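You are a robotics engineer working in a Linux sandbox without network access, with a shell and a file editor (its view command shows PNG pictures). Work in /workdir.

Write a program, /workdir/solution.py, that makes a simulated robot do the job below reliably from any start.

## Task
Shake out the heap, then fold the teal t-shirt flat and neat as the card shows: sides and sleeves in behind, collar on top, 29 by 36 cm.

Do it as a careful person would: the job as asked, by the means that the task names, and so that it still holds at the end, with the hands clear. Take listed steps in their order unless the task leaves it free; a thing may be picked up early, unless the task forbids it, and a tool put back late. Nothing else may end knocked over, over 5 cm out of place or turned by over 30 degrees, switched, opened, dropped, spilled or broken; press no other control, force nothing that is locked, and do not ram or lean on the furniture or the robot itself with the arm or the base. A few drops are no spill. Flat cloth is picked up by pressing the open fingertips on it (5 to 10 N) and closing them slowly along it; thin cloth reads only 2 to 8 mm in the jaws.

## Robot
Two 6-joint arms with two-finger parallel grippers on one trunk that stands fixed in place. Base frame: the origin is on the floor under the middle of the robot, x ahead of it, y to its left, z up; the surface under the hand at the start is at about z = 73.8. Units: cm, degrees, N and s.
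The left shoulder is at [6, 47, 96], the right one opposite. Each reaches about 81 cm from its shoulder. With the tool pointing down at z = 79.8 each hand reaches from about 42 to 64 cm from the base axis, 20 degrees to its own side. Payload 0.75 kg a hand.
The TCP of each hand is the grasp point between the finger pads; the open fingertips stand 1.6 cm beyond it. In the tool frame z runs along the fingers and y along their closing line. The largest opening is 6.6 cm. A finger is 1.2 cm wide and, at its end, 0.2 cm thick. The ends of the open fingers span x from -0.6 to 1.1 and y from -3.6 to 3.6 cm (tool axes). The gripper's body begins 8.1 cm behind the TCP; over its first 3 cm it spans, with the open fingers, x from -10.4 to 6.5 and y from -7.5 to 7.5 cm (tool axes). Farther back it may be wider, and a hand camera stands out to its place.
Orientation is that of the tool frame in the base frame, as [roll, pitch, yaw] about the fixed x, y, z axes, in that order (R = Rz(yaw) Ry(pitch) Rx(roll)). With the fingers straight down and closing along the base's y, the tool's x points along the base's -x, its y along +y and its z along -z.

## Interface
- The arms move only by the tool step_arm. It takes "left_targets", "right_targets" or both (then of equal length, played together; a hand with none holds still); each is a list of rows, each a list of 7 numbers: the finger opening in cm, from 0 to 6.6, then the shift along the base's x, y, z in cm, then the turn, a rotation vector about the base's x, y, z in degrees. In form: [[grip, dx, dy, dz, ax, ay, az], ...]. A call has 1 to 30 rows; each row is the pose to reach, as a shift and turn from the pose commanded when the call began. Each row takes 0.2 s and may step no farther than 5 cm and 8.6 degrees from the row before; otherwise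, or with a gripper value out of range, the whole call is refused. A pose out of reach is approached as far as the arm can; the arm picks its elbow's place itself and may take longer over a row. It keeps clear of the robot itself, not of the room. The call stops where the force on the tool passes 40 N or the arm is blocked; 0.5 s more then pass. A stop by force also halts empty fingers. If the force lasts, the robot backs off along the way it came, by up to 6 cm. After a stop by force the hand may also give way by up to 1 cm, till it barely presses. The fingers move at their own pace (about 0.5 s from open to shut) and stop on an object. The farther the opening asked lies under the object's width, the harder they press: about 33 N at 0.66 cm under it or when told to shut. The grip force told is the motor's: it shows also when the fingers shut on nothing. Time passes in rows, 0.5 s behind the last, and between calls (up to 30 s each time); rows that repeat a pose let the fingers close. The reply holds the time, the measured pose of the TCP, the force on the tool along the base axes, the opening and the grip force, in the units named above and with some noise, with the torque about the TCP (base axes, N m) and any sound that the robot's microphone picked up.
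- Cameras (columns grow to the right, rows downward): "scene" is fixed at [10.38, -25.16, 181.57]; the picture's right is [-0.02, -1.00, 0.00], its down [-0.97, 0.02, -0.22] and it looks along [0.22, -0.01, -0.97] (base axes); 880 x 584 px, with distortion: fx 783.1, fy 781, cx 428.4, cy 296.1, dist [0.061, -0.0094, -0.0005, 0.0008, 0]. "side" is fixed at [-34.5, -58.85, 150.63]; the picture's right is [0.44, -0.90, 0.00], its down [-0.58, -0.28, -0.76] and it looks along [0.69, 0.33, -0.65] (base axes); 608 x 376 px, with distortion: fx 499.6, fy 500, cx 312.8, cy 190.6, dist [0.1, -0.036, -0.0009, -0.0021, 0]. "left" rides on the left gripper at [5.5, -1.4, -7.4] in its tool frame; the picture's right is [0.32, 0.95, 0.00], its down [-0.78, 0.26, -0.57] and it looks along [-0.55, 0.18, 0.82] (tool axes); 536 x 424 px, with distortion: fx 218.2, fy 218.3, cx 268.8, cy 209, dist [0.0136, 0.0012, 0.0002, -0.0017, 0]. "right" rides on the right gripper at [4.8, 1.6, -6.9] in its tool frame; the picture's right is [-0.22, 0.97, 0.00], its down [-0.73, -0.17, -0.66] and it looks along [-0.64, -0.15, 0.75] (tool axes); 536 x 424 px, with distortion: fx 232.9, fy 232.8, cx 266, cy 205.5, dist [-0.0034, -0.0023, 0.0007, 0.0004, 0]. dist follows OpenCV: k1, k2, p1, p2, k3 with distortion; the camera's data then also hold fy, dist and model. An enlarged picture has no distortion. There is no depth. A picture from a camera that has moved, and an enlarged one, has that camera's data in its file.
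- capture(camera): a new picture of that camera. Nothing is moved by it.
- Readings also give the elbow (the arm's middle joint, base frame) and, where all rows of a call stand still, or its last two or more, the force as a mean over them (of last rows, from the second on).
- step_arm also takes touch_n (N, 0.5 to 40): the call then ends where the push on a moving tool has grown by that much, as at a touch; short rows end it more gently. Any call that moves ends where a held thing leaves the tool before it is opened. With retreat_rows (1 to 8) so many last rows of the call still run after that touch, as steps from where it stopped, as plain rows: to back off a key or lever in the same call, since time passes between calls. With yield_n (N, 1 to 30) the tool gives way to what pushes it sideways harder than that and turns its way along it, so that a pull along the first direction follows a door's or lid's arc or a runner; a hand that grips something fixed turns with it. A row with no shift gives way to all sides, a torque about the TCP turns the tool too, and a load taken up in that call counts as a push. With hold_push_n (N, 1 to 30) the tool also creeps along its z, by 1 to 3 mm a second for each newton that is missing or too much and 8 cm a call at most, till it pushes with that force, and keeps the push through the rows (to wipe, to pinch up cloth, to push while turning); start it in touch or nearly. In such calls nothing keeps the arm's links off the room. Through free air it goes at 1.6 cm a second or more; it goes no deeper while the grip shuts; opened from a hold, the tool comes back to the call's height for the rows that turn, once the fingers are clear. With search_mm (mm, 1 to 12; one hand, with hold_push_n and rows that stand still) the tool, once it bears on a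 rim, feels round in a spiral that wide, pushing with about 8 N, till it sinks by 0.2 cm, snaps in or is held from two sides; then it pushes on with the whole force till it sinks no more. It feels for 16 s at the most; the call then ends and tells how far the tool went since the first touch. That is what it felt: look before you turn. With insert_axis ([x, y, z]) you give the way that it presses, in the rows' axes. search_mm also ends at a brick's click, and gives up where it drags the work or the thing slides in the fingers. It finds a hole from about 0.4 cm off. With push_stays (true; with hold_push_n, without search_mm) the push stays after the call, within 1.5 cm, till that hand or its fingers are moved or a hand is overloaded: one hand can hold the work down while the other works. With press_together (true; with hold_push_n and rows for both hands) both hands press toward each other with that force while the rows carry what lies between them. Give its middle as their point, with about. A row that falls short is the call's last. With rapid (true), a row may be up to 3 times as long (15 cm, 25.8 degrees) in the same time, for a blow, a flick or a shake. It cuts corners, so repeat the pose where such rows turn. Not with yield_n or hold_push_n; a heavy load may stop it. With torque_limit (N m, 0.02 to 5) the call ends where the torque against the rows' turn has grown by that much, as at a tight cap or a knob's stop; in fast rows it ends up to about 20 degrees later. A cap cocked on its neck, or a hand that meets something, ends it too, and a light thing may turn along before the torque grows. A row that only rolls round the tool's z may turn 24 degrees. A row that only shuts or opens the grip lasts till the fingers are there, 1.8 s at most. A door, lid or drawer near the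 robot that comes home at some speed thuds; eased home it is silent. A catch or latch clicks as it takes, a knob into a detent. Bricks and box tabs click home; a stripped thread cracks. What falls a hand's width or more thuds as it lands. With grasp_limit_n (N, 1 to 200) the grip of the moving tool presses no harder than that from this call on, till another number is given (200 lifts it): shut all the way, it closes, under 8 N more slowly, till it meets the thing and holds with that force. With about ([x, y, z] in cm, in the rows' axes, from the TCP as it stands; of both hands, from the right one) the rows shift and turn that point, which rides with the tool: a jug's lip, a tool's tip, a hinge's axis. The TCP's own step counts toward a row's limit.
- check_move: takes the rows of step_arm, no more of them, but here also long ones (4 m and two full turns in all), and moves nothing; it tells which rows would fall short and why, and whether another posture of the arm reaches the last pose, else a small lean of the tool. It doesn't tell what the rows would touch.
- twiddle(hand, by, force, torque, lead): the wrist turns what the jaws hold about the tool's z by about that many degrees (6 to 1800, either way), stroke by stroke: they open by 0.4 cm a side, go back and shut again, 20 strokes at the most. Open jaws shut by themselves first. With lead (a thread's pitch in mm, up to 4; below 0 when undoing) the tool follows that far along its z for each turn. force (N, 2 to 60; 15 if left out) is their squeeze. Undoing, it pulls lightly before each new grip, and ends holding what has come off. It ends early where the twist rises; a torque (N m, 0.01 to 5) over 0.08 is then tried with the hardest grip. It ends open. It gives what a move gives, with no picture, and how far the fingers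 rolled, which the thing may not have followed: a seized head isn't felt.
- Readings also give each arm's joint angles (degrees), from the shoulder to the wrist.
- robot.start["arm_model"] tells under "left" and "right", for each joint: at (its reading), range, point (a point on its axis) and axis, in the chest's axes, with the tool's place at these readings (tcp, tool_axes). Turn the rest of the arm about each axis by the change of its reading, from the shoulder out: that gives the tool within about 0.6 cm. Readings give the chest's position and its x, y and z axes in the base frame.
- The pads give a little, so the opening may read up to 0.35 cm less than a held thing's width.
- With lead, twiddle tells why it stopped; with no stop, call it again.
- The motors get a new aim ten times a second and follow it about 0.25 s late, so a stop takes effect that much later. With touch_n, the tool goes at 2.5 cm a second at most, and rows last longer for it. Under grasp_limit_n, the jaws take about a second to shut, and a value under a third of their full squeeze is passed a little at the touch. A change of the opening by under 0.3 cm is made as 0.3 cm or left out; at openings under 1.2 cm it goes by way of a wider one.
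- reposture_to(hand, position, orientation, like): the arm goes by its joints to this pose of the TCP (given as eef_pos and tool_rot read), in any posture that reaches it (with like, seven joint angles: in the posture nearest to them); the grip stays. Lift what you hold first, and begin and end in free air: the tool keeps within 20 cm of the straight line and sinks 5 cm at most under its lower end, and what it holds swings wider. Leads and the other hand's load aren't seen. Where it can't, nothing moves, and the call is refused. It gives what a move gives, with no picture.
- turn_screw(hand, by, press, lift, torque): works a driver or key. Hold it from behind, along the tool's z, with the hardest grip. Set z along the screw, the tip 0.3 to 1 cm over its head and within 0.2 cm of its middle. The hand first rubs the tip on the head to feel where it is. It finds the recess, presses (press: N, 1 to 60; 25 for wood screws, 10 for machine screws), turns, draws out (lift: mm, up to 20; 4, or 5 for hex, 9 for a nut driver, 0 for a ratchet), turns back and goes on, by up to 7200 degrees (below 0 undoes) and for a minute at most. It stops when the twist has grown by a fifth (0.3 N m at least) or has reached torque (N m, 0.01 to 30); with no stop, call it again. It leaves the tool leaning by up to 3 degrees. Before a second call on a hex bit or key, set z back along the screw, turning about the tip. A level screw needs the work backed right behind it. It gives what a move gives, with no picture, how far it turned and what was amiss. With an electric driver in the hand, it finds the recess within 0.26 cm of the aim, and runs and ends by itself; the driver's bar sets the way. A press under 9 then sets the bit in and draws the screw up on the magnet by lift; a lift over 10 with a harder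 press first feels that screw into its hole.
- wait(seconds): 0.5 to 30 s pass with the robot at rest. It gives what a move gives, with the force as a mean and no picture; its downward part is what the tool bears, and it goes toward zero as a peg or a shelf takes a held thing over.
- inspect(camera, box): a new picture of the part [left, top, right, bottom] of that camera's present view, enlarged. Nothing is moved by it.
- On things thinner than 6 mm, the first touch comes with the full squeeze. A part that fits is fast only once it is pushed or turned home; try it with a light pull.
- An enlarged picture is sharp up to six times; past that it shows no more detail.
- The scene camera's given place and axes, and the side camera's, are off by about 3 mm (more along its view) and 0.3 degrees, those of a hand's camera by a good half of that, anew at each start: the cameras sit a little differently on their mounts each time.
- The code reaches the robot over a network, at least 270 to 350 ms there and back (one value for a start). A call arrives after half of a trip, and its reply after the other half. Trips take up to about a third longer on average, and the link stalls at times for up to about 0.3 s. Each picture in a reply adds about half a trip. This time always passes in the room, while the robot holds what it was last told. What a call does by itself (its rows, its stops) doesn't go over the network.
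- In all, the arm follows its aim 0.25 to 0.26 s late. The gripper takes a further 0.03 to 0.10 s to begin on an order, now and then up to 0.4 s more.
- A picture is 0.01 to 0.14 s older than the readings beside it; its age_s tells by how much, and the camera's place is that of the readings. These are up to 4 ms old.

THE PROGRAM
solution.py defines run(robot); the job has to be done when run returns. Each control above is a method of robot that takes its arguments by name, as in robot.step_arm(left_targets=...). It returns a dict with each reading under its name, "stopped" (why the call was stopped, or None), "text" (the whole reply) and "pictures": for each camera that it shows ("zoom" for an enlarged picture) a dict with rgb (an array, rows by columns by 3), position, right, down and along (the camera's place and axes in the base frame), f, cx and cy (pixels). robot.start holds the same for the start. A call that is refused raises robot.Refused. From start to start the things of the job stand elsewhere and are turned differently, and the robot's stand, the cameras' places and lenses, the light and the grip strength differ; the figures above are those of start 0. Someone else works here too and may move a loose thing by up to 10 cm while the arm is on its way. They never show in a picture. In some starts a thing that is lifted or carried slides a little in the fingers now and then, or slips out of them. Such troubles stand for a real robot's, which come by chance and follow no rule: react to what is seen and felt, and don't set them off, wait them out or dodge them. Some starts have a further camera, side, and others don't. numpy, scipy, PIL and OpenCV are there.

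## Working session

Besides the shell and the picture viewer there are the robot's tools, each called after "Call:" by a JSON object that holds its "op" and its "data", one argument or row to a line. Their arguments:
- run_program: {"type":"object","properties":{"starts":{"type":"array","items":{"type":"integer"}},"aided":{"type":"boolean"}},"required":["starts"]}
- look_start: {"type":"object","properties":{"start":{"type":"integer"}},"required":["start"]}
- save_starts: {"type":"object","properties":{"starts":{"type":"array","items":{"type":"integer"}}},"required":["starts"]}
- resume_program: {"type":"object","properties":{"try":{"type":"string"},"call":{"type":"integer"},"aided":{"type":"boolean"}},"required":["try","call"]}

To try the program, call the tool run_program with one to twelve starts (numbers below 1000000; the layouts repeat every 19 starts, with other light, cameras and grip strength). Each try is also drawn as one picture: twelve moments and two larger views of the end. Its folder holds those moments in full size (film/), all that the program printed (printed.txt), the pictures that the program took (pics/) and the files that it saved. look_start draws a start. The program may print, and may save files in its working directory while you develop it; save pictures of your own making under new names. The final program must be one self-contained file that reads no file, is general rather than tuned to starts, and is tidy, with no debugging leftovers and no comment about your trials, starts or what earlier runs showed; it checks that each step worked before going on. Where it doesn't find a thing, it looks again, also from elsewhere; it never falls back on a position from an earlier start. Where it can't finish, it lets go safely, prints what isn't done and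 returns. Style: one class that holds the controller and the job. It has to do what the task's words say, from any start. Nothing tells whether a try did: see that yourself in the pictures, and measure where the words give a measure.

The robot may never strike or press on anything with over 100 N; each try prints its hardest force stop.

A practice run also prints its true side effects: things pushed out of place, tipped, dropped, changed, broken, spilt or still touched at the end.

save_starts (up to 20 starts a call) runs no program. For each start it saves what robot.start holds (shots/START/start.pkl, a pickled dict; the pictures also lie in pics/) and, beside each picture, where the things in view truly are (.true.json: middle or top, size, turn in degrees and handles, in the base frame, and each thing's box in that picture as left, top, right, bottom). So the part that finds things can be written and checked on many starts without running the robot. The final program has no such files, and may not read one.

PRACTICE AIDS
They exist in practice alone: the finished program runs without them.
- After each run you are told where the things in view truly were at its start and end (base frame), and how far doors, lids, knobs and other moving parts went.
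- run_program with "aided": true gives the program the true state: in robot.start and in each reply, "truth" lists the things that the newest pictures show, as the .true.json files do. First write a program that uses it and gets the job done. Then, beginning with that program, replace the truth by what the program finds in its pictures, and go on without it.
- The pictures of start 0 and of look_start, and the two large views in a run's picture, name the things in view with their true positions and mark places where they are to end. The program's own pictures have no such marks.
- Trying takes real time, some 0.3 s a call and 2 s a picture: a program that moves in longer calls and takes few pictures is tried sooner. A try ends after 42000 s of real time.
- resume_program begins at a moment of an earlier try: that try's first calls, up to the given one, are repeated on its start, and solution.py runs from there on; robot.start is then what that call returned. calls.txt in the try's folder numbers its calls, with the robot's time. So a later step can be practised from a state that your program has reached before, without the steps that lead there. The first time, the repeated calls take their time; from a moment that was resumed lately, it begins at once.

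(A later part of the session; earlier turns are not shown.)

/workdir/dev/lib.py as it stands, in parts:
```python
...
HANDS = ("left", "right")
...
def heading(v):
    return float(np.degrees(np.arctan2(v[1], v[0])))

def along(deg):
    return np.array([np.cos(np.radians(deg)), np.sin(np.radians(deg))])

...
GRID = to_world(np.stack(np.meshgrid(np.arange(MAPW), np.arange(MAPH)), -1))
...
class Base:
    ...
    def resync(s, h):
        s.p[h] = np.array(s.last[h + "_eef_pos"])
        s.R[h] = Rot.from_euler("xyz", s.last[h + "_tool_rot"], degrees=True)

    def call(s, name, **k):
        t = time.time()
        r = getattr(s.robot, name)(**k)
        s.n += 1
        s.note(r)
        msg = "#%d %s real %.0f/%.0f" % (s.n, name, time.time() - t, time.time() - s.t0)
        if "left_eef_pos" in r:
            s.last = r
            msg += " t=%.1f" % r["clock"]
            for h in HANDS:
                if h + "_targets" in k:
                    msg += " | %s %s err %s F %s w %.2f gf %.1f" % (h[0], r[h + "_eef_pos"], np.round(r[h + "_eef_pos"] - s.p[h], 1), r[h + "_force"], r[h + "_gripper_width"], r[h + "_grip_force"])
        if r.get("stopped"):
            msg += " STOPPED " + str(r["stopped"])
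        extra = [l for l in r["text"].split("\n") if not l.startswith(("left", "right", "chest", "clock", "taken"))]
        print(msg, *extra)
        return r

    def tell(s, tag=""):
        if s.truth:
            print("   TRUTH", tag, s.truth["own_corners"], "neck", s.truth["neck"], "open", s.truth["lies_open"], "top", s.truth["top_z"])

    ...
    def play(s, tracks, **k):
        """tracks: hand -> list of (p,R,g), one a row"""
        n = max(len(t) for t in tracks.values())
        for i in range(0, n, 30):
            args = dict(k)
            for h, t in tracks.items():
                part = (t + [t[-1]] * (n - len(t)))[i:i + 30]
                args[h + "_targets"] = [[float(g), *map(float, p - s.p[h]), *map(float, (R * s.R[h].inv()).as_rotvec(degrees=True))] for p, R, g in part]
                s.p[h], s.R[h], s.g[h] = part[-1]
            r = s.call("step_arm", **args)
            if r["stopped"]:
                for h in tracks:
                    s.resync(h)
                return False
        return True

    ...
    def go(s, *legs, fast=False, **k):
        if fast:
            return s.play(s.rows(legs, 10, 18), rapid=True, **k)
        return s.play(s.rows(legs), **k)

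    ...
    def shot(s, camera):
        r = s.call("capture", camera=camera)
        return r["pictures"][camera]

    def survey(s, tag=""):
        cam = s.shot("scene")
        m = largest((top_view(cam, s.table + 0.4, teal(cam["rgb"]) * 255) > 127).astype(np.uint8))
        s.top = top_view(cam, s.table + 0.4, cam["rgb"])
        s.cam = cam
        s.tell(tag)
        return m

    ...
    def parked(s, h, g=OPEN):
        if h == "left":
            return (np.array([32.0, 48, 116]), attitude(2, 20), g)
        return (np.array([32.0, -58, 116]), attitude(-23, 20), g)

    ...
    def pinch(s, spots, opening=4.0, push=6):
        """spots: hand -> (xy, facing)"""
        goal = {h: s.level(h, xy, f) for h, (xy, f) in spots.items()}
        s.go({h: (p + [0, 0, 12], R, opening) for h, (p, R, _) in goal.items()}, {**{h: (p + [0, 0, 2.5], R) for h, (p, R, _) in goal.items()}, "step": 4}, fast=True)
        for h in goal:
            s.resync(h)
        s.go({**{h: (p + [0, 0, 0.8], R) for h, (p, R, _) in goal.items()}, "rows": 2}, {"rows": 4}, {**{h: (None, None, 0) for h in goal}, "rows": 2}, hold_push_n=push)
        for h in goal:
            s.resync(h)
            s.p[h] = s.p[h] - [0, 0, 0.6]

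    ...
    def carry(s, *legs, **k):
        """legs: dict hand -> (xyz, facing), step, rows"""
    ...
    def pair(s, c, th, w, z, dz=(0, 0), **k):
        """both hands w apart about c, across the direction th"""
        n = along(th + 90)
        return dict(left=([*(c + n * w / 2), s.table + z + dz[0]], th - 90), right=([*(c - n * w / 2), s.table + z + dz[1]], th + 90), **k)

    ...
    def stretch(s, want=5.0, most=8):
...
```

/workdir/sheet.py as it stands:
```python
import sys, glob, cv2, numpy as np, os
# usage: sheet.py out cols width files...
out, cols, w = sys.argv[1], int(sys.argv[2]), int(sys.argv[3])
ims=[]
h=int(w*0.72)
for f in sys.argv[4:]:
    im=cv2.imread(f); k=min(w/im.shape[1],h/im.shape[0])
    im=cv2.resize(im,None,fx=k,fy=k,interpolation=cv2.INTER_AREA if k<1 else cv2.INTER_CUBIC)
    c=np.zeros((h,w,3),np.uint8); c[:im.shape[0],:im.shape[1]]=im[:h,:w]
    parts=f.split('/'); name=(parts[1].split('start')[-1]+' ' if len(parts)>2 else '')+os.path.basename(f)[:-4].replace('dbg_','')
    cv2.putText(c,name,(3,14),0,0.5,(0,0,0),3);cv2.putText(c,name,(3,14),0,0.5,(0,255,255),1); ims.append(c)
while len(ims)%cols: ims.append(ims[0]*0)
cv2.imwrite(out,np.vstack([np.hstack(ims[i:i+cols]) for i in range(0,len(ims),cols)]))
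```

View /workdir/view/a.png

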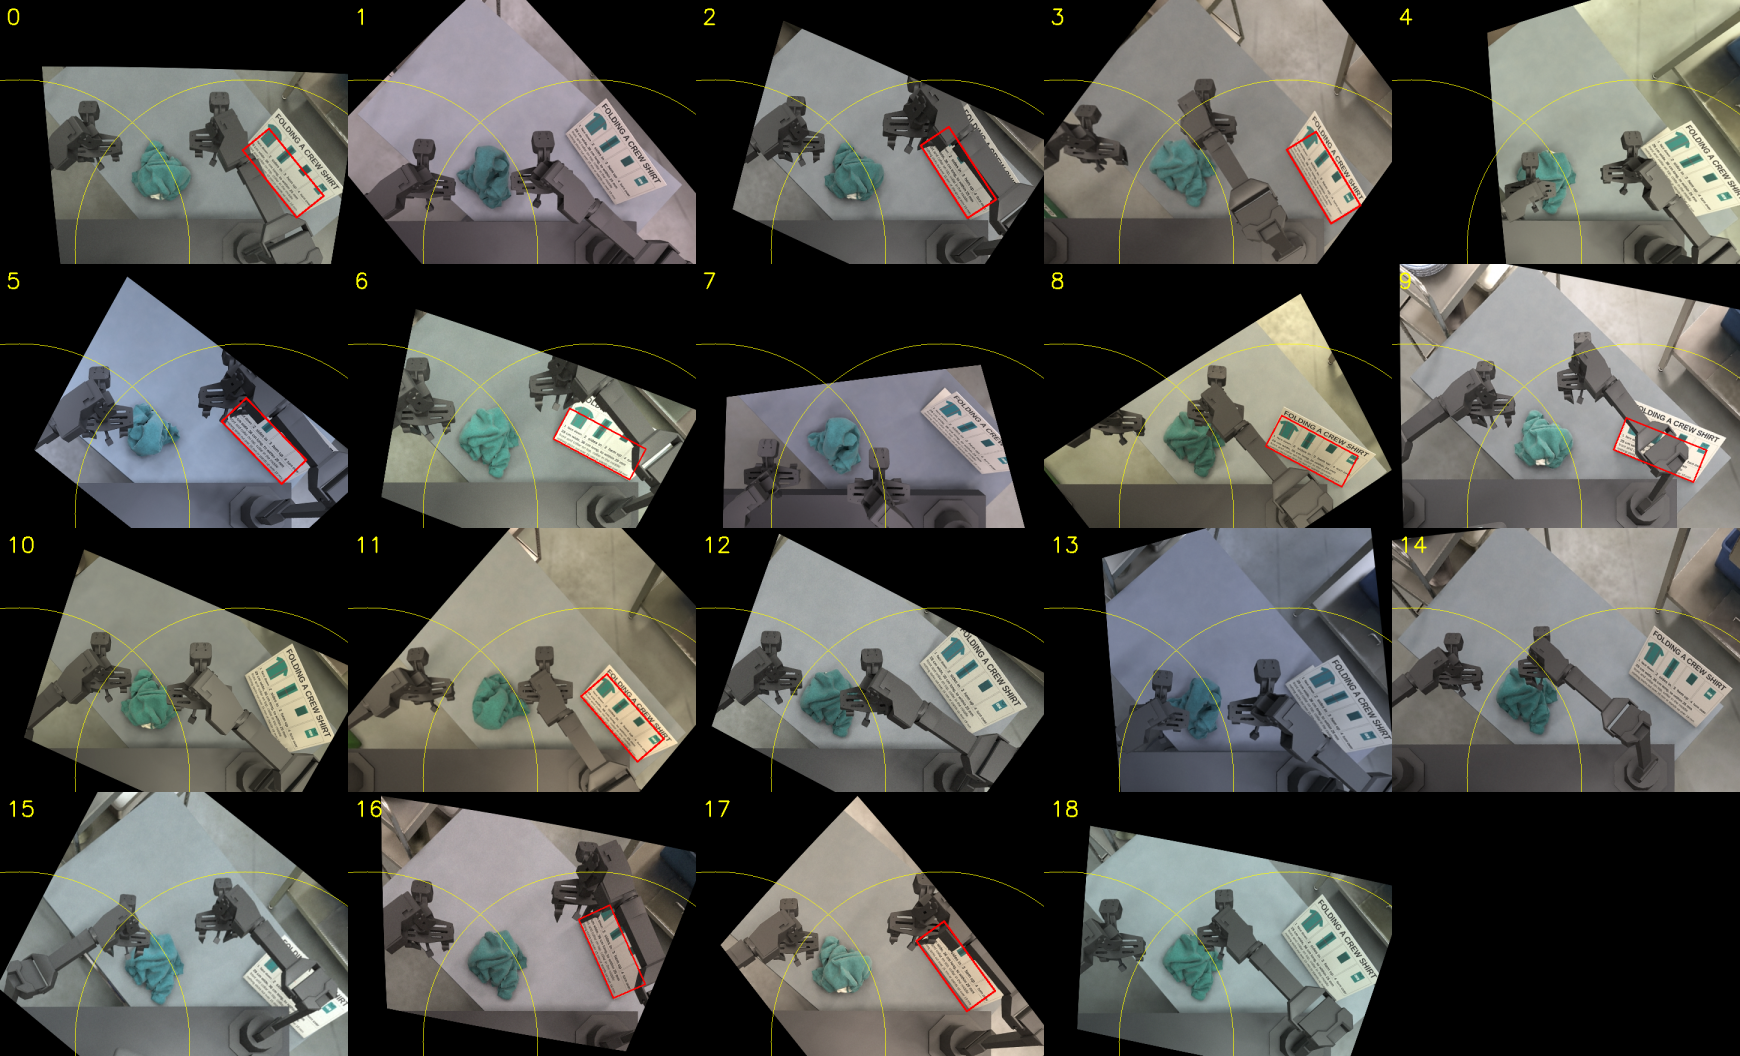

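```bash
cd /workdir; python3 - <<'EOF'
t=open('/workdir/dev/lib.py').read()
t=t.replace('''("left", "right", "chest", "clock", "taken")''','''("left_", "right_", "chest", "clock", "taken", "stops so far")''')
open('/workdir/dev/lib.py','w').write(t)
EOF
cat > dev/e9.py <<'EOF'

def run(robot):
    s = Base(robot)
    print(robot.start["text"][-400:], robot.start["stopped"])
    T = s.table
    s.carry(dict(left=([62, 28, T + 14], None), right=([68, -34, T + 16], None)), dict(left=([48, 20, T + 20], -90), right=([50, -28, T + 24], -80)))
    level = s.level
    s.level = lambda h, xy, f: level(h, xy, f, least=16 if h == "right" else 0)
    s.pinch({"left": (np.array([47.8, 18.8]), -90), "right": (np.array([48.3, -39]), -90)})
    th = 0; c = np.array([0, -6.])
    def P(a, z, w, **k):
        leg = s.pair(c + a * along(th), th, w, z, **k)
        leg["right"] = (leg["right"][0], th - 90)
        return leg
    s.carry(P(49, 10, 56, step=3), P(56, 35, 56), P(52, 56, 57))
    w = s.stretch(4)
    th = -22; c = np.array([36., 0.])
    s.carry(P(0, 56, w), P(0, 50, w, step=8), P(0, 57, w, step=8), {"rows": 2})
    s.survey("hang"); s.shot("side")
    s.carry(P(-2, 53, w), P(2, 49, w, step=3), P(9, 46, w, step=3), P(30, 29, w, step=4), P(29, 26.5, w, step=3))
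    s.survey("turn"); s.shot("side")
    s.carry(P(21, 24, w, step=4), P(6, 10, w, step=4), P(0, 3, w, step=3))
    s.survey("down")
    s.go({h: (None, None, 3) for h in HANDS})
    s.carry(P(-3, 5, w + 2, step=3), P(-3, 25, w + 2))
    s.go({h: s.parked(h) for h in HANDS}, fast=True)
    m = s.survey("laid"); s.shot("side")
EOF
cat dev/lib.py dev/e9.py > solution.py; python3 dev/mock.py 009_start0 | grep -E "MOCK|UNRE|Error"
```

```text
(no output)
```

Call:
{"op": "resume_program", "data": {
  "try": "009_start0",
  "call": 52,
  "aided": true
}}

```text
start 0: the program ran to its end; ended at 168 s after 24 calls; force stops 0; side effects: none; picture: runs/010_start0/film.png
truly, at the start (base frame, cm): teal t-shirt middle [35.5, -13.3, 78.2], its own corners (two of the hem, then the upper outer ends) [[42.1, -20.0, 74.2], [33.3, -13.7, 74.0], [50.2, -11.4, 75.0], [35.3, -22.4, 74.0]], the middle of its top edge [30.8, -2.9, 74.3], 12% lying open; folding card middle [37.9, -62.9, 83.7], turned -141.0 degrees
truly, at the end (base frame, cm): teal t-shirt middle [44.4, -10.6, 74.8], its own corners (two of the hem, then the upper outer ends) [[48.9, 21.5, 74.1], [55.1, 17.6, 74.0], [36.7, -17.0, 74.0], [38.1, -25.8, 74.8]], the middle of its top edge [37.1, -35.5, 74.0], 49% lying open; folding card middle [37.9, -62.9, 83.7], turned -141.0 degrees
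of: [20.0, -320.0]
#13 capture real 3/237
   TRUTH hang [[48.4, 28.7, 119.4], [45.2, 22.0, 95.4], [33.4, -16.3, 82.0], [23.1, -18.6, 115.5]] neck [25.3, -30.6, 115.9] open 0.16 top 131.8
#14 capture real 4/241
#15 step_arm real 23/265 t=155.7 | l [75.4, 19.93, 100.09] err [-0.9 -2.3 -0.2] F [-3.0, -2.6, 1.3] w 0.25 gf 5.9 | r [49.63, -42.67, 100.46] err [0.1 1.3 0.2] F [3.4, 3.0, 0.9] w 0.30 gf 7.8 left joints allow a turn about the tool's z of: [80.0, -270.0] right joints allow a turn about the tool's z of: [50.0, -290.0]
#16 capture real 3/268
   TRUTH turn [[75.3, 17.4, 88.5], [60.5, 17.0, 74.0], [36.9, -16.7, 74.0], [50.5, -30.1, 83.4]] neck [50.3, -41.1, 85.0] open 0.36 top 100.4
#17 capture real 4/272
#18 step_arm real 27/299 t=160.3 | l [48.41, 31.4, 76.87] err [-1.  -1.7  0.1] F [1.2, -5.1, -0.1] w 0.25 gf 5.5 | r [22.95, -32.2, 77.92] err [0.3 0.9 1.1] F [1.8, 4.5, 0.4] w 0.30 gf 7.5 left joints allow a turn about the tool's z of: [80.0, -270.0] right joints allow a turn about the tool's z of: [10.0, -320.0]
#19 capture real 4/303
   TRUTH down [[55.5, 25.4, 74.0], [57.5, 18.5, 74.0], [36.7, -16.5, 74.0], [37.8, -25.3, 75.1]] neck [35.8, -34.6, 74.2] open 0.52 top 78.4
#20 step_arm real 18/321 t=162.7 | l [49.0, 33.14, 76.82] err [-0.4  0.   0. ] F [0.8, -0.4, 0.8] w 2.95 gf 0.1 | r [22.92, -32.15, 77.89] err [0.3 1.  1.1] F [0.0, 1.1, 0.0] w 3.00 gf 0.0 left joints allow a turn about the tool's z of: [80.0, -270.0] right joints allow a turn about the tool's z of: [20.0, -330.0]
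#21 step_arm real 7/328 t=163.8 | l [47.51, 34.07, 77.16] err [  0.5  -1.1 -21.6] F [3.6, -1.6, -1.6] w 2.95 gf 0.0 | r [22.49, -32.4, 77.88] err [  3.    0.5 -20.9] F [-0.3, -0.4, -0.5] w 3.00 gf 0.1 right hand out of reach, approached as far as the arm can: row 1 (row 1: the arm would meet the robot's body; short by 1.9 cm and 0.0 degrees) left joints allow a turn about the tool's z of: [80.0, -270.0] right joints allow a turn about the tool's z of: [20.0, -50.0]
#22 step_arm real 1/329 t=166.3 | l [33.28, 46.61, 95.43] err [  1.3  -1.4 -20.6] F [2.6, -0.1, -0.4] w 6.60 gf 0.1 | r [34.92, -57.31, 94.79] err [  2.9   0.7 -21.2] F [-1.6, 0.4, -1.0] w 6.58 gf 0.1 left joints allow a turn about the tool's z of: [180.0, -170.0] right joints allow a turn about the tool's z of: [170.0, -180.0]
#23 capture real 1/330
   TRUTH laid [[48.9, 21.5, 74.1], [55.1, 17.6, 74.0], [36.7, -17.0, 74.0], [38.1, -25.8, 74.8]] neck [37.1, -35.5, 74.0] open 0.49 top 78.2
#24 capture real 1/331
```

```bash
cd /workdir; sed 's/[a-z]* joints allow.*\]//' runs/010_start0/printed.txt | cut -c1-300 | head -28; python3 sheet.py view/a.png 3 600 $(ls runs/010_start0/pics/*.png | tail -7 | head -6)
```

```text
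approached as far as the arm can: row 1 (row 1: the arm can't take that pose from this posture; short by 0.0 cm and 3.0 degrees)


chest position: [-0.0, 0.01, 95.99]
chest axes: [[1.0, 0.0, 0.0001], [0.0, 1.0, 0.0], [-0.0001, 0.0, 1.0]]
stops so far: 1, the hardest at 40 N None
#1 step_arm real 17/17 t=122.4 | l [48.21, 19.75, 93.05] err [ 0.2 -0.2 -0.8] F [4.2, -3.2, 0.4] w 4.03 gf 0.1 | r [50.62, -32.43, 96.31] err [ 0.6 -4.4 -1.5] F [3.4, 1.4, 0.9] w 4.00 gf 0.0 
#2 step_arm real 2/19 t=124.4 | l [47.96, 18.74, 78.66] err [ 0.2 -0.1  0.8] F [0.6, -0.1, 1.3] w 4.03 gf 0.1 | r [48.65, -43.0, 77.72] err [ 0.4 -4.4 -0.1] F [0.2, -0.2, 1.3] w 4.00 gf 0.0 
#3 step_arm real 119/138 t=136.5 | l [47.99, 18.83, 75.71] err [ 0.2  0.  -0.5] F [0.7, -1.0, 7.4] w 0.25 gf 6.0 | r [48.53, -38.89, 75.96] err [ 0.2 -0.3 -0.2] F [1.3, -1.5, 7.2] w 0.35 gf 8.6 
#4 step_arm real 35/173 t=140.1 | l [52.74, 22.15, 128.33] err [ 0.7 -0.4 -1.5] F [0.0, 0.6, -1.2] w 0.25 gf 5.7 | r [52.76, -33.77, 129.15] err [ 0.8  0.7 -0.7] F [-1.1, -0.4, -1.7] w 0.33 gf 8.2 
   tension -0.5 span 55.9
#5 step_arm real 7/180 t=141.2 | l [52.73, 23.09, 128.92] err [ 0.7 -0.6 -0.9] F [4.5, -3.3, 3.8] w 0.25 gf 5.4 | r [52.82, -34.87, 129.29] err [ 0.8  0.8 -0.5] F [3.6, 1.9, 3.3] w 0.33 gf 8.2 
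   tension 2.6 span 58.0
#6 step_arm real 7/187 t=142.4 | l [52.75, 23.58, 128.8] err [ 0.8 -0.7 -1. ] F [4.2, -2.3, 2.6] w 0.25 gf 5.6 | r [52.86, -35.37, 129.32] err [ 0.9  0.9 -0.5] F [4.0, 1.6, 2.3] w 0.33 gf 7.8 
   tension 1.9 span 59.0
#7 step_arm real 6/193 t=143.4 | l [52.85, 24.78, 128.93] err [ 0.9 -0.7 -0.9] F [4.4, -2.7, 3.2] w 0.25 gf 5.4 | r [52.87, -36.61, 129.27] err [ 0.9  0.9 -0.5] F [3.6, 1.8, 1.8] w 0.33 gf 8.0 
   tension 2.2 span 61.4
#8 step_arm real 8/201 t=144.7 | l [52.82, 25.89, 128.89] err [ 0.8 -0.8 -0.9] F [3.9, -1.9, 2.9] w 0.25 gf 6.2 | r [52.83, -37.79, 129.35] err [ 0.8  0.9 -0.5] F [2.2, 0.8, 2.5] w 0.33 gf 8.4 
   tension 1.4 span 63.7
#9 step_arm real 7/208 t=145.9 | l [52.74, 26.91, 128.92] err [ 0.7 -1.  -0.9] F [3.2, -2.8, 3.7] w 0.25 gf 5.2 | r [52.88, -38.84, 129.18] err [ 0.9  1.1 -0.6] F [3.4, 1.5, 3.9] w 0.33 gf 7.9 
   tension 2.1 span 65.8
#10 step_arm real 5/213 t=146.9 | l [52.68, 27.58, 128.99] err [ 0.7 -1.5 -0.8] F [3.9, -4.9, 2.7] w 0.25 gf 6.2 | r [52.83, -39.58, 129.26] err [ 0.8  1.5 -0.5] F [3.7, 2.5, 2.1] w 0.30 gf 8.0 
   tension 3.7 span 67.2
#11 step_arm real 5/219 t=148.0 | l [52.59, 27.82, 129.05] err [ 0.6 -1.9 -0.8] F [3.4, -4.8, 2.5] w 0.25 gf 6.2 | r [52.78, -39.88, 129.3] err [ 0.8  1.8 -0.5] F [3.8, 4.1, 1.9] w 0.30 gf 7.7 
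   tension 4.4 span 67.7
#12 step_arm real 16/235 t=150.9 | l [49.17, 31.25, 131.1] err [-0.2 -1.9  0.3] F [-4.5, -2.8, -4.4] w 0.25 gf 5.8 | r [22.88, -32.05, 131.12] err [0.3 1.1 0.3] F [1.2, 2.9, -3.8] w 0.30 gf 7.4 
#13 capture real 3/237
   TRUTH hang [[48.4, 28.7, 119.4], [45.2, 22.0, 95.4], [33.4, -16.3, 82.0], [23.1, -18.6, 115.5]] neck [25.3, -30.6, 115.9] open 0.16 top 131.8
```

View /workdir/view/a.png

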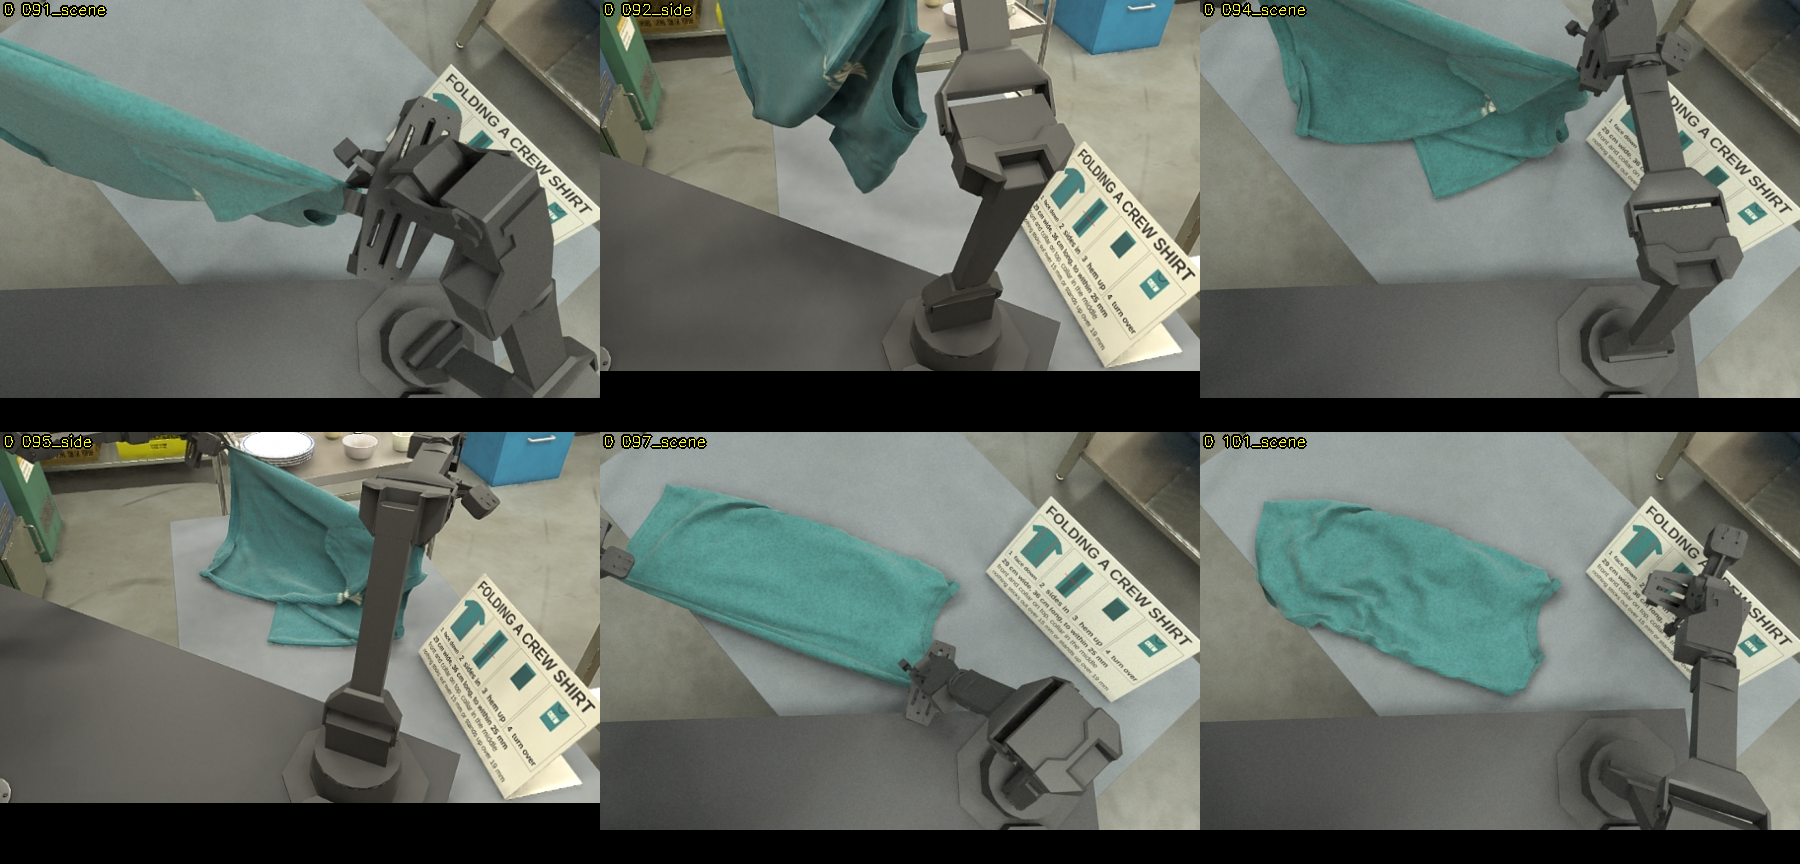

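```bash
cd /workdir; python3 - <<'EOF'
t=open('/workdir/dev/lib.py').read()
t=t.replace('''"taken", "stops so far")''','''"taken", "stops so far", "left joints", "right joints")''')
t=t.replace('''            if r["stopped"]:
                for h in tracks:''','''            if r["stopped"] or "approached as far" in r["text"]:
                for h in tracks:''')
t=t.replace('''"rows": 2}, {"rows": 4}, {**{h: (None, None, 0) for h in goal}, "rows": 2}, hold_push_n=push)
        for h in goal:
            s.resync(h)
            s.p[h] = s.p[h] - [0, 0, 0.6]''','''"rows": 2}, {"rows": 5}, hold_push_n=push)
        for h in goal:
            s.resync(h)
        s.go({h: (s.p[h] - [0, 0, 0.2],) for h in goal}, {**{h: (s.p[h] - [0, 0, 0.4], None, 0) for h in goal}, "rows": 6})''')
open('/workdir/dev/lib.py','w').write(t)
EOF
cat > dev/e10.py <<'EOF'

def run(robot):
    s = Base(robot)
    T = s.table
    def P(a, z, w, **k):
        leg = s.pair(c + a * along(th), th, w, z, **k)
        leg["right"] = (leg["right"][0], th - 90)
        return leg
    w = 59.5
    th = -25; c = np.array([36.5, 0.])
    s.carry(P(0, 56, w), P(0, 50, w, step=8), P(0, 57, w, step=8), {"rows": 2})
    s.tell("hang")
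    s.carry(P(-2, 53, w), P(2, 49, w, step=3), P(9, 46, w, step=3), P(30, 30.5, w, step=4), P(29, 28, w, step=3))
    s.survey("turn"); s.shot("side")
    s.carry(P(21, 25, w, step=4), P(6, 11, w, step=4), P(0, 2.5, 58, step=3))
    s.survey("down")
    s.go({h: (None, None, 3) for h in HANDS})
    s.carry(P(0, 4, 62, step=2), P(0, 25, 64))
    s.go({h: s.parked(h) for h in HANDS}, fast=True)
    m = s.survey("laid"); s.shot("side")
    pts = GRID[m > 0]
    (cx, cy), (a, b), ang = cv2.minAreaRect(pts.astype(np.float32))
    ax = along(ang if a > b else ang + 90); ax *= np.sign(ax[1]); n = np.array([-ax[1], ax[0]])
    print("strip", a, b, heading(ax))
    u = pts @ ax; u0 = u.min() + 35
    v = (pts @ n)[abs(u - u0) < 1]
    th = heading(ax)
    s.pinch({"left": (u0 * ax + (v.max() - 2) * n, th - 90), "right": (u0 * ax + (v.min() + 2) * n, th)}, 5.0)
    w = v.max() - v.min() - 3
    c = u0 * ax + (v.max() + v.min()) / 2 * n
    def Q(a, z, **k):
        leg = s.pair(c + a * along(th), th, w, z, **k)
        leg["right"] = (leg["right"][0], th)
        return leg
    s.carry(Q(-2, 8, step=3), Q(-10, 25, step=4), Q(-26, 35, step=4))
    s.survey("up"); s.shot("side")
    s.carry(Q(-18, 30, step=4), Q(-5, 14, step=4), Q(0, 2.5, step=3))
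    s.go({h: (None, None, 4) for h in HANDS})
    w += 4
    s.carry(Q(0, 5, step=2), Q(-4, 25))
    s.go({h: s.parked(h) for h in HANDS}, fast=True)
    m = s.survey("done"); s.shot("side")
EOF
cat dev/lib.py dev/e10.py > solution.py; python3 dev/mock.py 010_start0 5 | grep -E "MOCK|UNRE|Error|strip"
```

```text
   MOCK short left 9 [ 68.1  18.1 110.9] [-25.  28.  71.   0.   3.  90.]
   MOCK short left 10 [ 70.8  16.8 108.7] [-25.  35.  66. 180.   6. -90.]
   MOCK short left 5 [61.3 21.3 91.8] [-25.  28.  97. 180.   3. -90.]
   MOCK short left 6 [59.  22.3 89.5] [-25.  27. 101.   1.   1.  89.]
   MOCK short left 7 [56.8 23.4 87.1] [-25.  26. 104.   0.   4.  90.]
strip 67.3817367553711 29.96786117553711 69.04422760009766
```

Call:
{"op": "resume_program", "data": {
  "try": "010_start0",
  "call": 57,
  "aided": true
}}

```text
start 0: the program ran to its end; ended at 190 s after 23 calls; force stops 0; side effects: none; picture: runs/011_start0/film.png
truly, at the start (base frame, cm): teal t-shirt middle [35.5, -13.3, 78.2], its own corners (two of the hem, then the upper outer ends) [[42.1, -20.0, 74.2], [33.3, -13.7, 74.0], [50.2, -11.4, 75.0], [35.3, -22.4, 74.0]], the middle of its top edge [30.8, -2.9, 74.3], 12% lying open; folding card middle [37.9, -62.9, 83.7], turned -141.0 degrees
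truly, at the end (base frame, cm): teal t-shirt middle [47.7, -19.5, 75.6], its own corners (two of the hem, then the upper outer ends) [[32.7, -20.9, 74.7], [55.7, -32.1, 74.0], [47.5, -26.3, 76.8], [35.1, -23.7, 74.3]], the middle of its top edge [44.8, -35.6, 74.5], 33% lying open; folding card middle [37.9, -62.9, 83.7], turned -141.0 degrees
r [ 0.2  0.5 -0.4] F [0.5, -1.1, -0.6] w 3.05 gf 0.1 | r [23.04, -28.71, 98.76] err [ 0.1  0.3 -0. ] F [0.0, 0.9, -0.6] w 3.00 gf 0.0
#9 step_arm real 1/109 t=159.0 | l [32.62, 47.87, 116.53] err [ 0.6 -0.1  0.5] F [0.2, 0.2, -2.3] w 6.60 gf 0.0 | r [31.63, -57.74, 116.16] err [-0.4  0.3  0.2] F [-1.4, 1.0, -1.3] w 6.60 gf 0.0
#10 capture real 1/110
   TRUTH laid [[59.5, 23.8, 74.0], [61.6, 15.9, 74.0], [34.1, -18.1, 73.9], [37.9, -26.7, 74.8]] neck [36.6, -34.2, 74.0] open 0.47 top 78.7
#11 capture real 1/111
strip 66.78999328613281 29.30894660949707 61.89638137817382
#12 step_arm real 4/115 t=163.3 | l [42.07, 0.42, 79.22] err [0.2 0.6 1.3] F [0.6, -0.7, 1.1] w 4.90 gf 0.1 | r [59.4, -10.59, 77.65] err [-0.5 -0.1 -0.1] F [0.6, 0.6, 0.6] w 4.90 gf 0.1
#13 step_arm real 23/138 t=165.6 | l [41.94, -0.37, 75.79] err [ 0.  -0.2 -0.4] F [-1.4, 2.8, 10.4] w 4.88 gf 0.1 | r [60.17, -10.04, 75.66] err [ 0.3  0.4 -0.4] F [-4.1, -3.3, 8.5] w 4.90 gf 0.1
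#14 step_arm real 91/228 t=173.6 | l [42.04, -0.53, 75.79] err [ 0.1 -0.2  0.4] F [-2.1, 2.0, 9.9] w 0.30 gf 33.1 | r [60.25, -9.42, 75.67] err [0.1 0.6 0.4] F [1.0, 0.3, 12.1] w 0.90 gf 3.8
#15 step_arm real 36/264 t=177.2 | l [29.25, -22.68, 107.01] err [-0.1  0.2 -1.8] F [-1.7, 4.4, -1.1] w 0.30 gf 32.8 | r [49.2, -32.48, 107.43] err [ 0.8  0.6 -1.4] F [3.6, 1.7, 0.2] w 0.30 gf 32.6
#16 capture real 5/269
   TRUTH up [[31.8, -23.3, 77.2], [55.3, -32.7, 74.8], [44.7, -30.7, 80.9], [33.1, -28.2, 78.6]] neck [42.9, -38.1, 76.1] open 0.14 top 108.3
#17 capture real 7/276
#18 step_arm real 40/316 t=181.9 | l [41.4, 0.31, 76.4] err [-0.2  0.3  0.1] F [0.6, -1.7, 4.0] w 0.30 gf 32.8 | r [60.42, -10.04, 76.0] err [-0.2  0.1 -0.3] F [-3.8, -2.3, 4.0] w 0.30 gf 32.9
#19 step_arm real 24/340 t=184.1 | l [41.45, 0.52, 75.98] err [-0.1  0.5 -0.3] F [1.3, -1.8, 6.1] w 4.00 gf 0.0 | r [60.57, -10.03, 76.04] err [-0.1  0.1 -0.3] F [2.1, 1.3, 2.2] w 3.98 gf 0.1
#20 step_arm real 19/359 t=186.1 | l [38.34, -2.65, 96.07] err [ 0.4 -0.1 -2.7] F [1.1, -2.3, -1.3] w 4.00 gf 0.1 | r [60.65, -14.21, 96.3] err [ 0.1  0.4 -2.5] F [3.8, 1.5, -0.1] w 4.00 gf 0.0
#21 step_arm real 1/360 t=188.3 | l [32.48, 48.12, 115.22] err [ 0.5  0.1 -0.8] F [0.0, 0.0, -1.1] w 6.60 gf 0.0 | r [32.1, -57.82, 115.81] err [ 0.1  0.2 -0.2] F [-0.1, -1.0, -1.1] w 6.60 gf 0.0
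#22 capture real 1/361
   TRUTH done [[32.7, -20.9, 74.7], [55.7, -32.1, 74.0], [47.5, -26.3, 76.8], [35.1, -23.7, 74.3]] neck [44.8, -35.6, 74.5] open 0.33 top 80.4
#23 capture real 1/362
```

```bash
cd /workdir; python3 sheet.py view/a.png 3 600 $(ls runs/011_start0/pics/*.png | tail -6)
```

```text
(no output)
```

View /workdir/view/a.png

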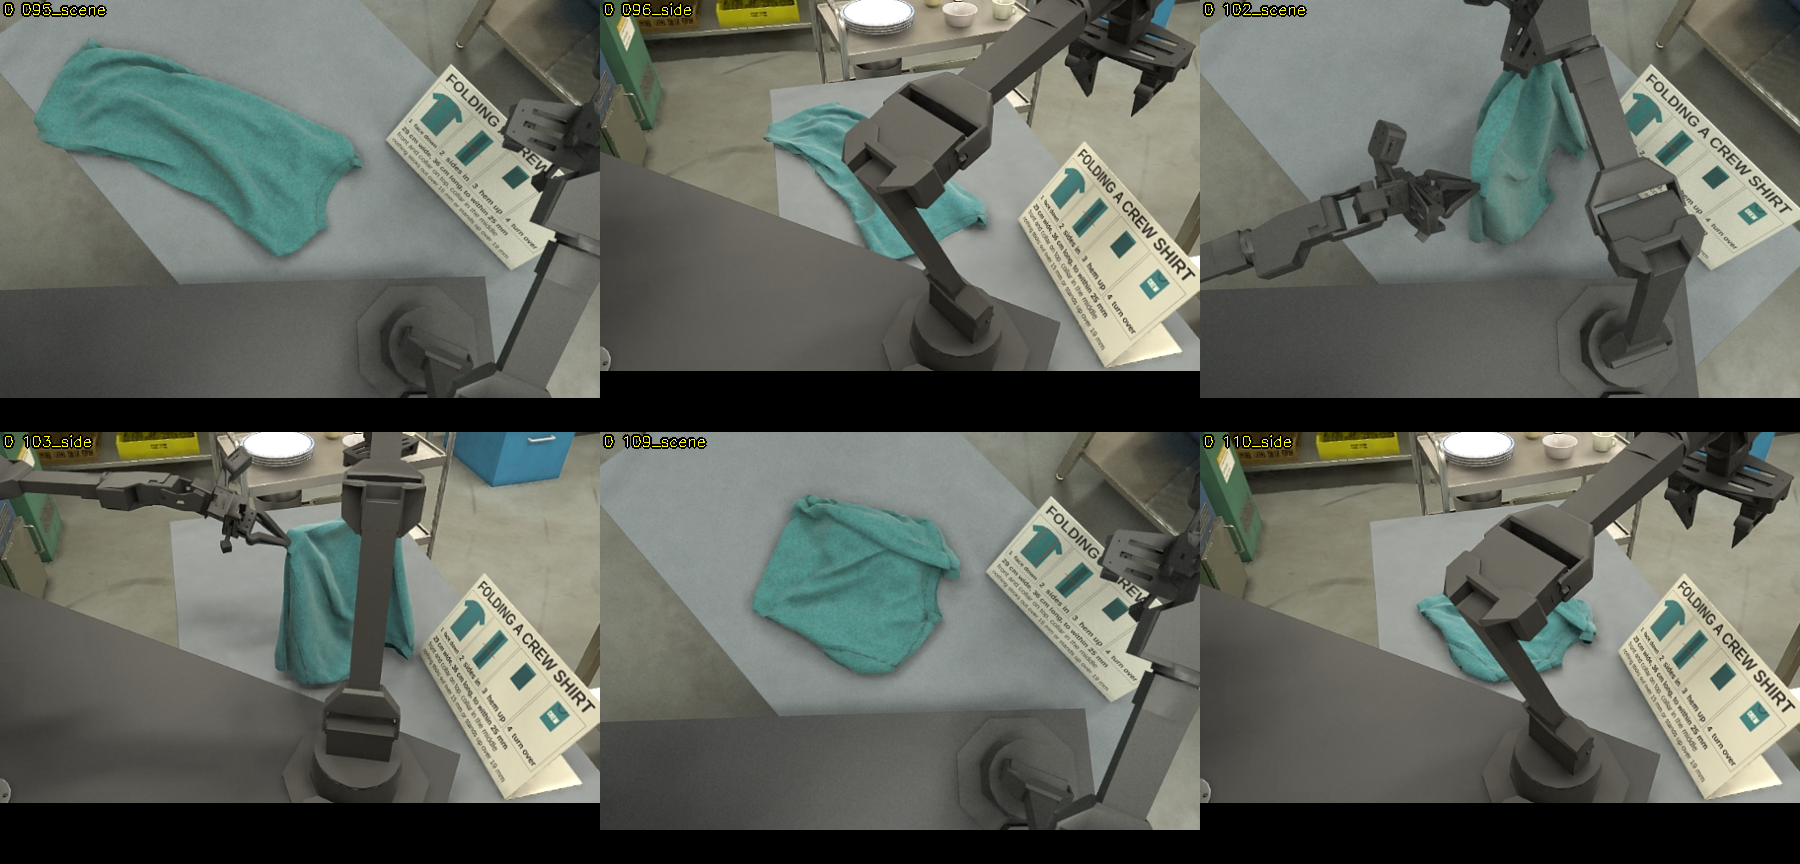

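```bash
cd /workdir; python3 - <<'EOF'
t=open('/workdir/dev/e10.py').read()
a=t.index('    w = 59.5'); b=t.index('    s.survey("down")')
t=t[:a]+'''    th = -25; c = np.array([36.5, 0.])
    s.carry(P(0, 56, 66), P(0, 50, 66, step=8), P(0, 57, 66, step=8), {"rows": 2})
    s.tell("hang")
    s.carry(P(-2, 53, 66), P(2, 49, 66, step=3), P(9, 46, 66, step=3), P(30, 30.5, 66, step=4), P(29, 28, 66, step=3))
    s.survey("turn")
    s.carry(P(21, 25, 65.5, step=4), P(6, 11, 63.5, step=4), P(0, 3.5, 61.5, step=3), P(-0.5, 2.2, 58.5, step=1))
'''+t[b:]
t=t.replace('(v.max() - 2)','(v.max() - 1.5)').replace('(v.min() + 2)','(v.min() + 1.5)').replace('w = v.max() - v.min() - 3','w = v.max() - v.min()')
t=t.replace('''s.carry(Q(-2, 8, step=3), Q(-10, 25, step=4), Q(-26, 35, step=4))
    s.survey("up"); s.shot("side")
    s.carry(Q(-18, 30, step=4), Q(-5, 14, step=4), Q(0, 2.5, step=3))''','''legs = [Q(-2, 8, step=4), Q(-8, 22), Q(-19, 32), Q(-17, 31), Q(-10, 25, step=4), Q(-2, 12, step=4)]
    w -= 2.5
    s.carry(*legs, Q(1, 2.5, step=3))''')
open('/workdir/dev/e11.py','w').write(t)
EOF
cat dev/lib.py dev/e11.py > solution.py; python3 dev/mock.py 010_start0 5 | grep -E "UNRE|Error|strip"
```

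```text
strip 67.3817367553711 29.96786117553711 69.04422760009766
```

Call:
{"op": "resume_program", "data": {
  "try": "010_start0",
  "call": 57,
  "aided": true
}}

```text
start 0: the program ran to its end; ended at 191 s after 19 calls; force stops 0; side effects: none; picture: runs/012_start0/film.png
truly, at the start (base frame, cm): teal t-shirt middle [35.5, -13.3, 78.2], its own corners (two of the hem, then the upper outer ends) [[42.1, -20.0, 74.2], [33.3, -13.7, 74.0], [50.2, -11.4, 75.0], [35.3, -22.4, 74.0]], the middle of its top edge [30.8, -2.9, 74.3], 12% lying open; folding card middle [37.9, -62.9, 83.7], turned -141.0 degrees
truly, at the end (base frame, cm): teal t-shirt middle [45.5, -15.9, 75.6], its own corners (two of the hem, then the upper outer ends) [[34.1, -12.3, 74.0], [50.6, -12.0, 74.0], [51.5, -26.2, 73.9], [33.9, -16.7, 74.0]], the middle of its top edge [40.5, -32.5, 74.3], 36% lying open; folding card middle [37.9, -62.9, 83.7], turned -141.0 degrees
wn [[58.5, 23.8, 74.0], [61.6, 16.3, 74.0], [37.7, -17.5, 74.0], [36.7, -25.4, 73.9]] neck [35.3, -34.4, 75.6] open 0.54 top 78.1
#6 step_arm real 13/117 t=154.8 | l [49.07, 27.49, 77.48] err [0.7 0.8 1.5] F [0.9, 0.7, 1.0] w 3.05 gf 0.0 | r [23.39, -26.84, 76.38] err [-0.3 -0.5  0.4] F [-0.7, -1.3, 1.9] w 3.00 gf 0.1
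#7 step_arm real 15/132 t=156.8 | l [50.43, 29.86, 98.45] err [ 0.4  0.9 -0.3] F [-0.5, -0.1, -1.2] w 3.05 gf 0.2 | r [23.09, -29.16, 98.65] err [ 0.1 -0.2 -0.1] F [-0.1, -0.1, -0.7] w 3.00 gf 0.0
#8 step_arm real 2/134 t=159.1 | l [32.92, 48.28, 116.64] err [0.9 0.3 0.6] F [1.2, 0.4, -1.8] w 6.60 gf 0.1 | r [31.66, -58.14, 115.98] err [-0.3 -0.1 -0. ] F [-0.6, 0.6, -2.0] w 6.58 gf 0.1
#9 capture real 1/135
   TRUTH laid [[58.8, 23.7, 74.0], [61.6, 16.3, 74.0], [37.7, -17.6, 74.0], [36.7, -25.4, 74.0]] neck [36.6, -34.2, 74.1] open 0.54 top 77.9
#10 capture real 1/136
strip 68.65542602539062 31.484527587890625 61.38954162597656
#11 step_arm real 3/138 t=163.4 | l [38.69, 2.83, 79.46] err [0.5 1.  1.6] F [0.6, -0.8, 0.7] w 4.90 gf 0.1 | r [61.13, -12.2, 77.53] err [-0.5 -0.5 -0.2] F [0.3, 0.7, -0.3] w 4.97 gf 0.0
#12 step_arm real 18/157 t=165.7 | l [38.45, 1.79, 75.76] err [ 0.3 -0.1 -0.4] F [-0.8, 2.4, 9.1] w 4.88 gf 0.0 | r [61.99, -11.24, 75.64] err [ 0.4  0.5 -0.4] F [-4.3, -2.8, 7.3] w 5.00 gf 0.4
#13 step_arm real 129/286 t=178.3 | l [38.4, 1.58, 75.73] err [-0.1 -0.2  0.4] F [-0.5, 0.7, 14.4] w 0.68 gf 5.0 | r [61.98, -10.69, 75.65] err [-0.   0.6  0.4] F [-1.7, 0.4, 8.1] w 0.25 gf 24.1
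#14 step_arm real 55/341 t=183.3 | l [37.95, 2.69, 76.25] err [-0.5 -0.2 -0. ] F [0.3, -0.2, 4.2] w 0.33 gf 33.0 | r [62.21, -10.14, 75.77] err [-0.4  0.2 -0.5] F [-4.7, -2.2, 3.4] w 0.25 gf 24.0
#15 step_arm real 27/369 t=185.4 | l [38.03, 2.9, 76.05] err [-0.4  0.1 -0.2] F [-1.1, 3.1, 6.5] w 4.00 gf 0.0 | r [62.65, -10.24, 76.16] err [ 0.   0.1 -0.1] F [3.3, 1.8, 2.4] w 4.03 gf 0.0
#16 step_arm real 19/388 t=187.6 | l [33.98, -0.48, 96.13] err [-0.3  0.1 -2.7] F [0.8, -1.1, -0.9] w 4.03 gf 0.0 | r [61.99, -15.05, 95.89] err [ 0.   0.6 -2.9] F [0.1, 0.2, -2.3] w 4.05 gf 0.0
#17 step_arm real 1/389 t=189.8 | l [31.7, 47.69, 115.11] err [-0.3 -0.3 -0.9] F [0.7, -1.0, -1.5] w 6.60 gf 0.1 | r [31.84, -57.82, 115.78] err [-0.2  0.2 -0.2] F [0.4, -1.0, -1.3] w 6.60 gf 0.0
#18 capture real 1/390
   TRUTH done [[34.1, -12.3, 74.0], [50.6, -12.0, 74.0], [51.5, -26.2, 73.9], [33.9, -16.7, 74.0]] neck [40.5, -32.5, 74.3] open 0.36 top 80.1
#19 capture real 1/391
```

```bash
cd /workdir; grep TRUTH runs/012_start0/printed.txt; python3 sheet.py view/a.png 2 750 $(ls runs/012_start0/pics/*scene.png | tail -4)
```

```text
   TRUTH hang [[49.3, 28.4, 119.0], [47.1, 20.7, 95.6], [34.9, -18.5, 81.9], [22.0, -18.6, 115.6]] neck [23.6, -30.0, 116.1] open 0.18 top 132.9
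   TRUTH turn [[68.6, 19.1, 99.0], [62.6, 15.5, 76.6], [37.7, -17.6, 74.0], [42.5, -28.4, 93.0]] neck [44.7, -40.1, 93.4] open 0.23 top 110.4
   TRUTH down [[58.5, 23.8, 74.0], [61.6, 16.3, 74.0], [37.7, -17.5, 74.0], [36.7, -25.4, 73.9]] neck [35.3, -34.4, 75.6] open 0.54 top 78.1
   TRUTH laid [[58.8, 23.7, 74.0], [61.6, 16.3, 74.0], [37.7, -17.6, 74.0], [36.7, -25.4, 74.0]] neck [36.6, -34.2, 74.1] open 0.54 top 77.9
   TRUTH done [[34.1, -12.3, 74.0], [50.6, -12.0, 74.0], [51.5, -26.2, 73.9], [33.9, -16.7, 74.0]] neck [40.5, -32.5, 74.3] open 0.36 top 80.1
```

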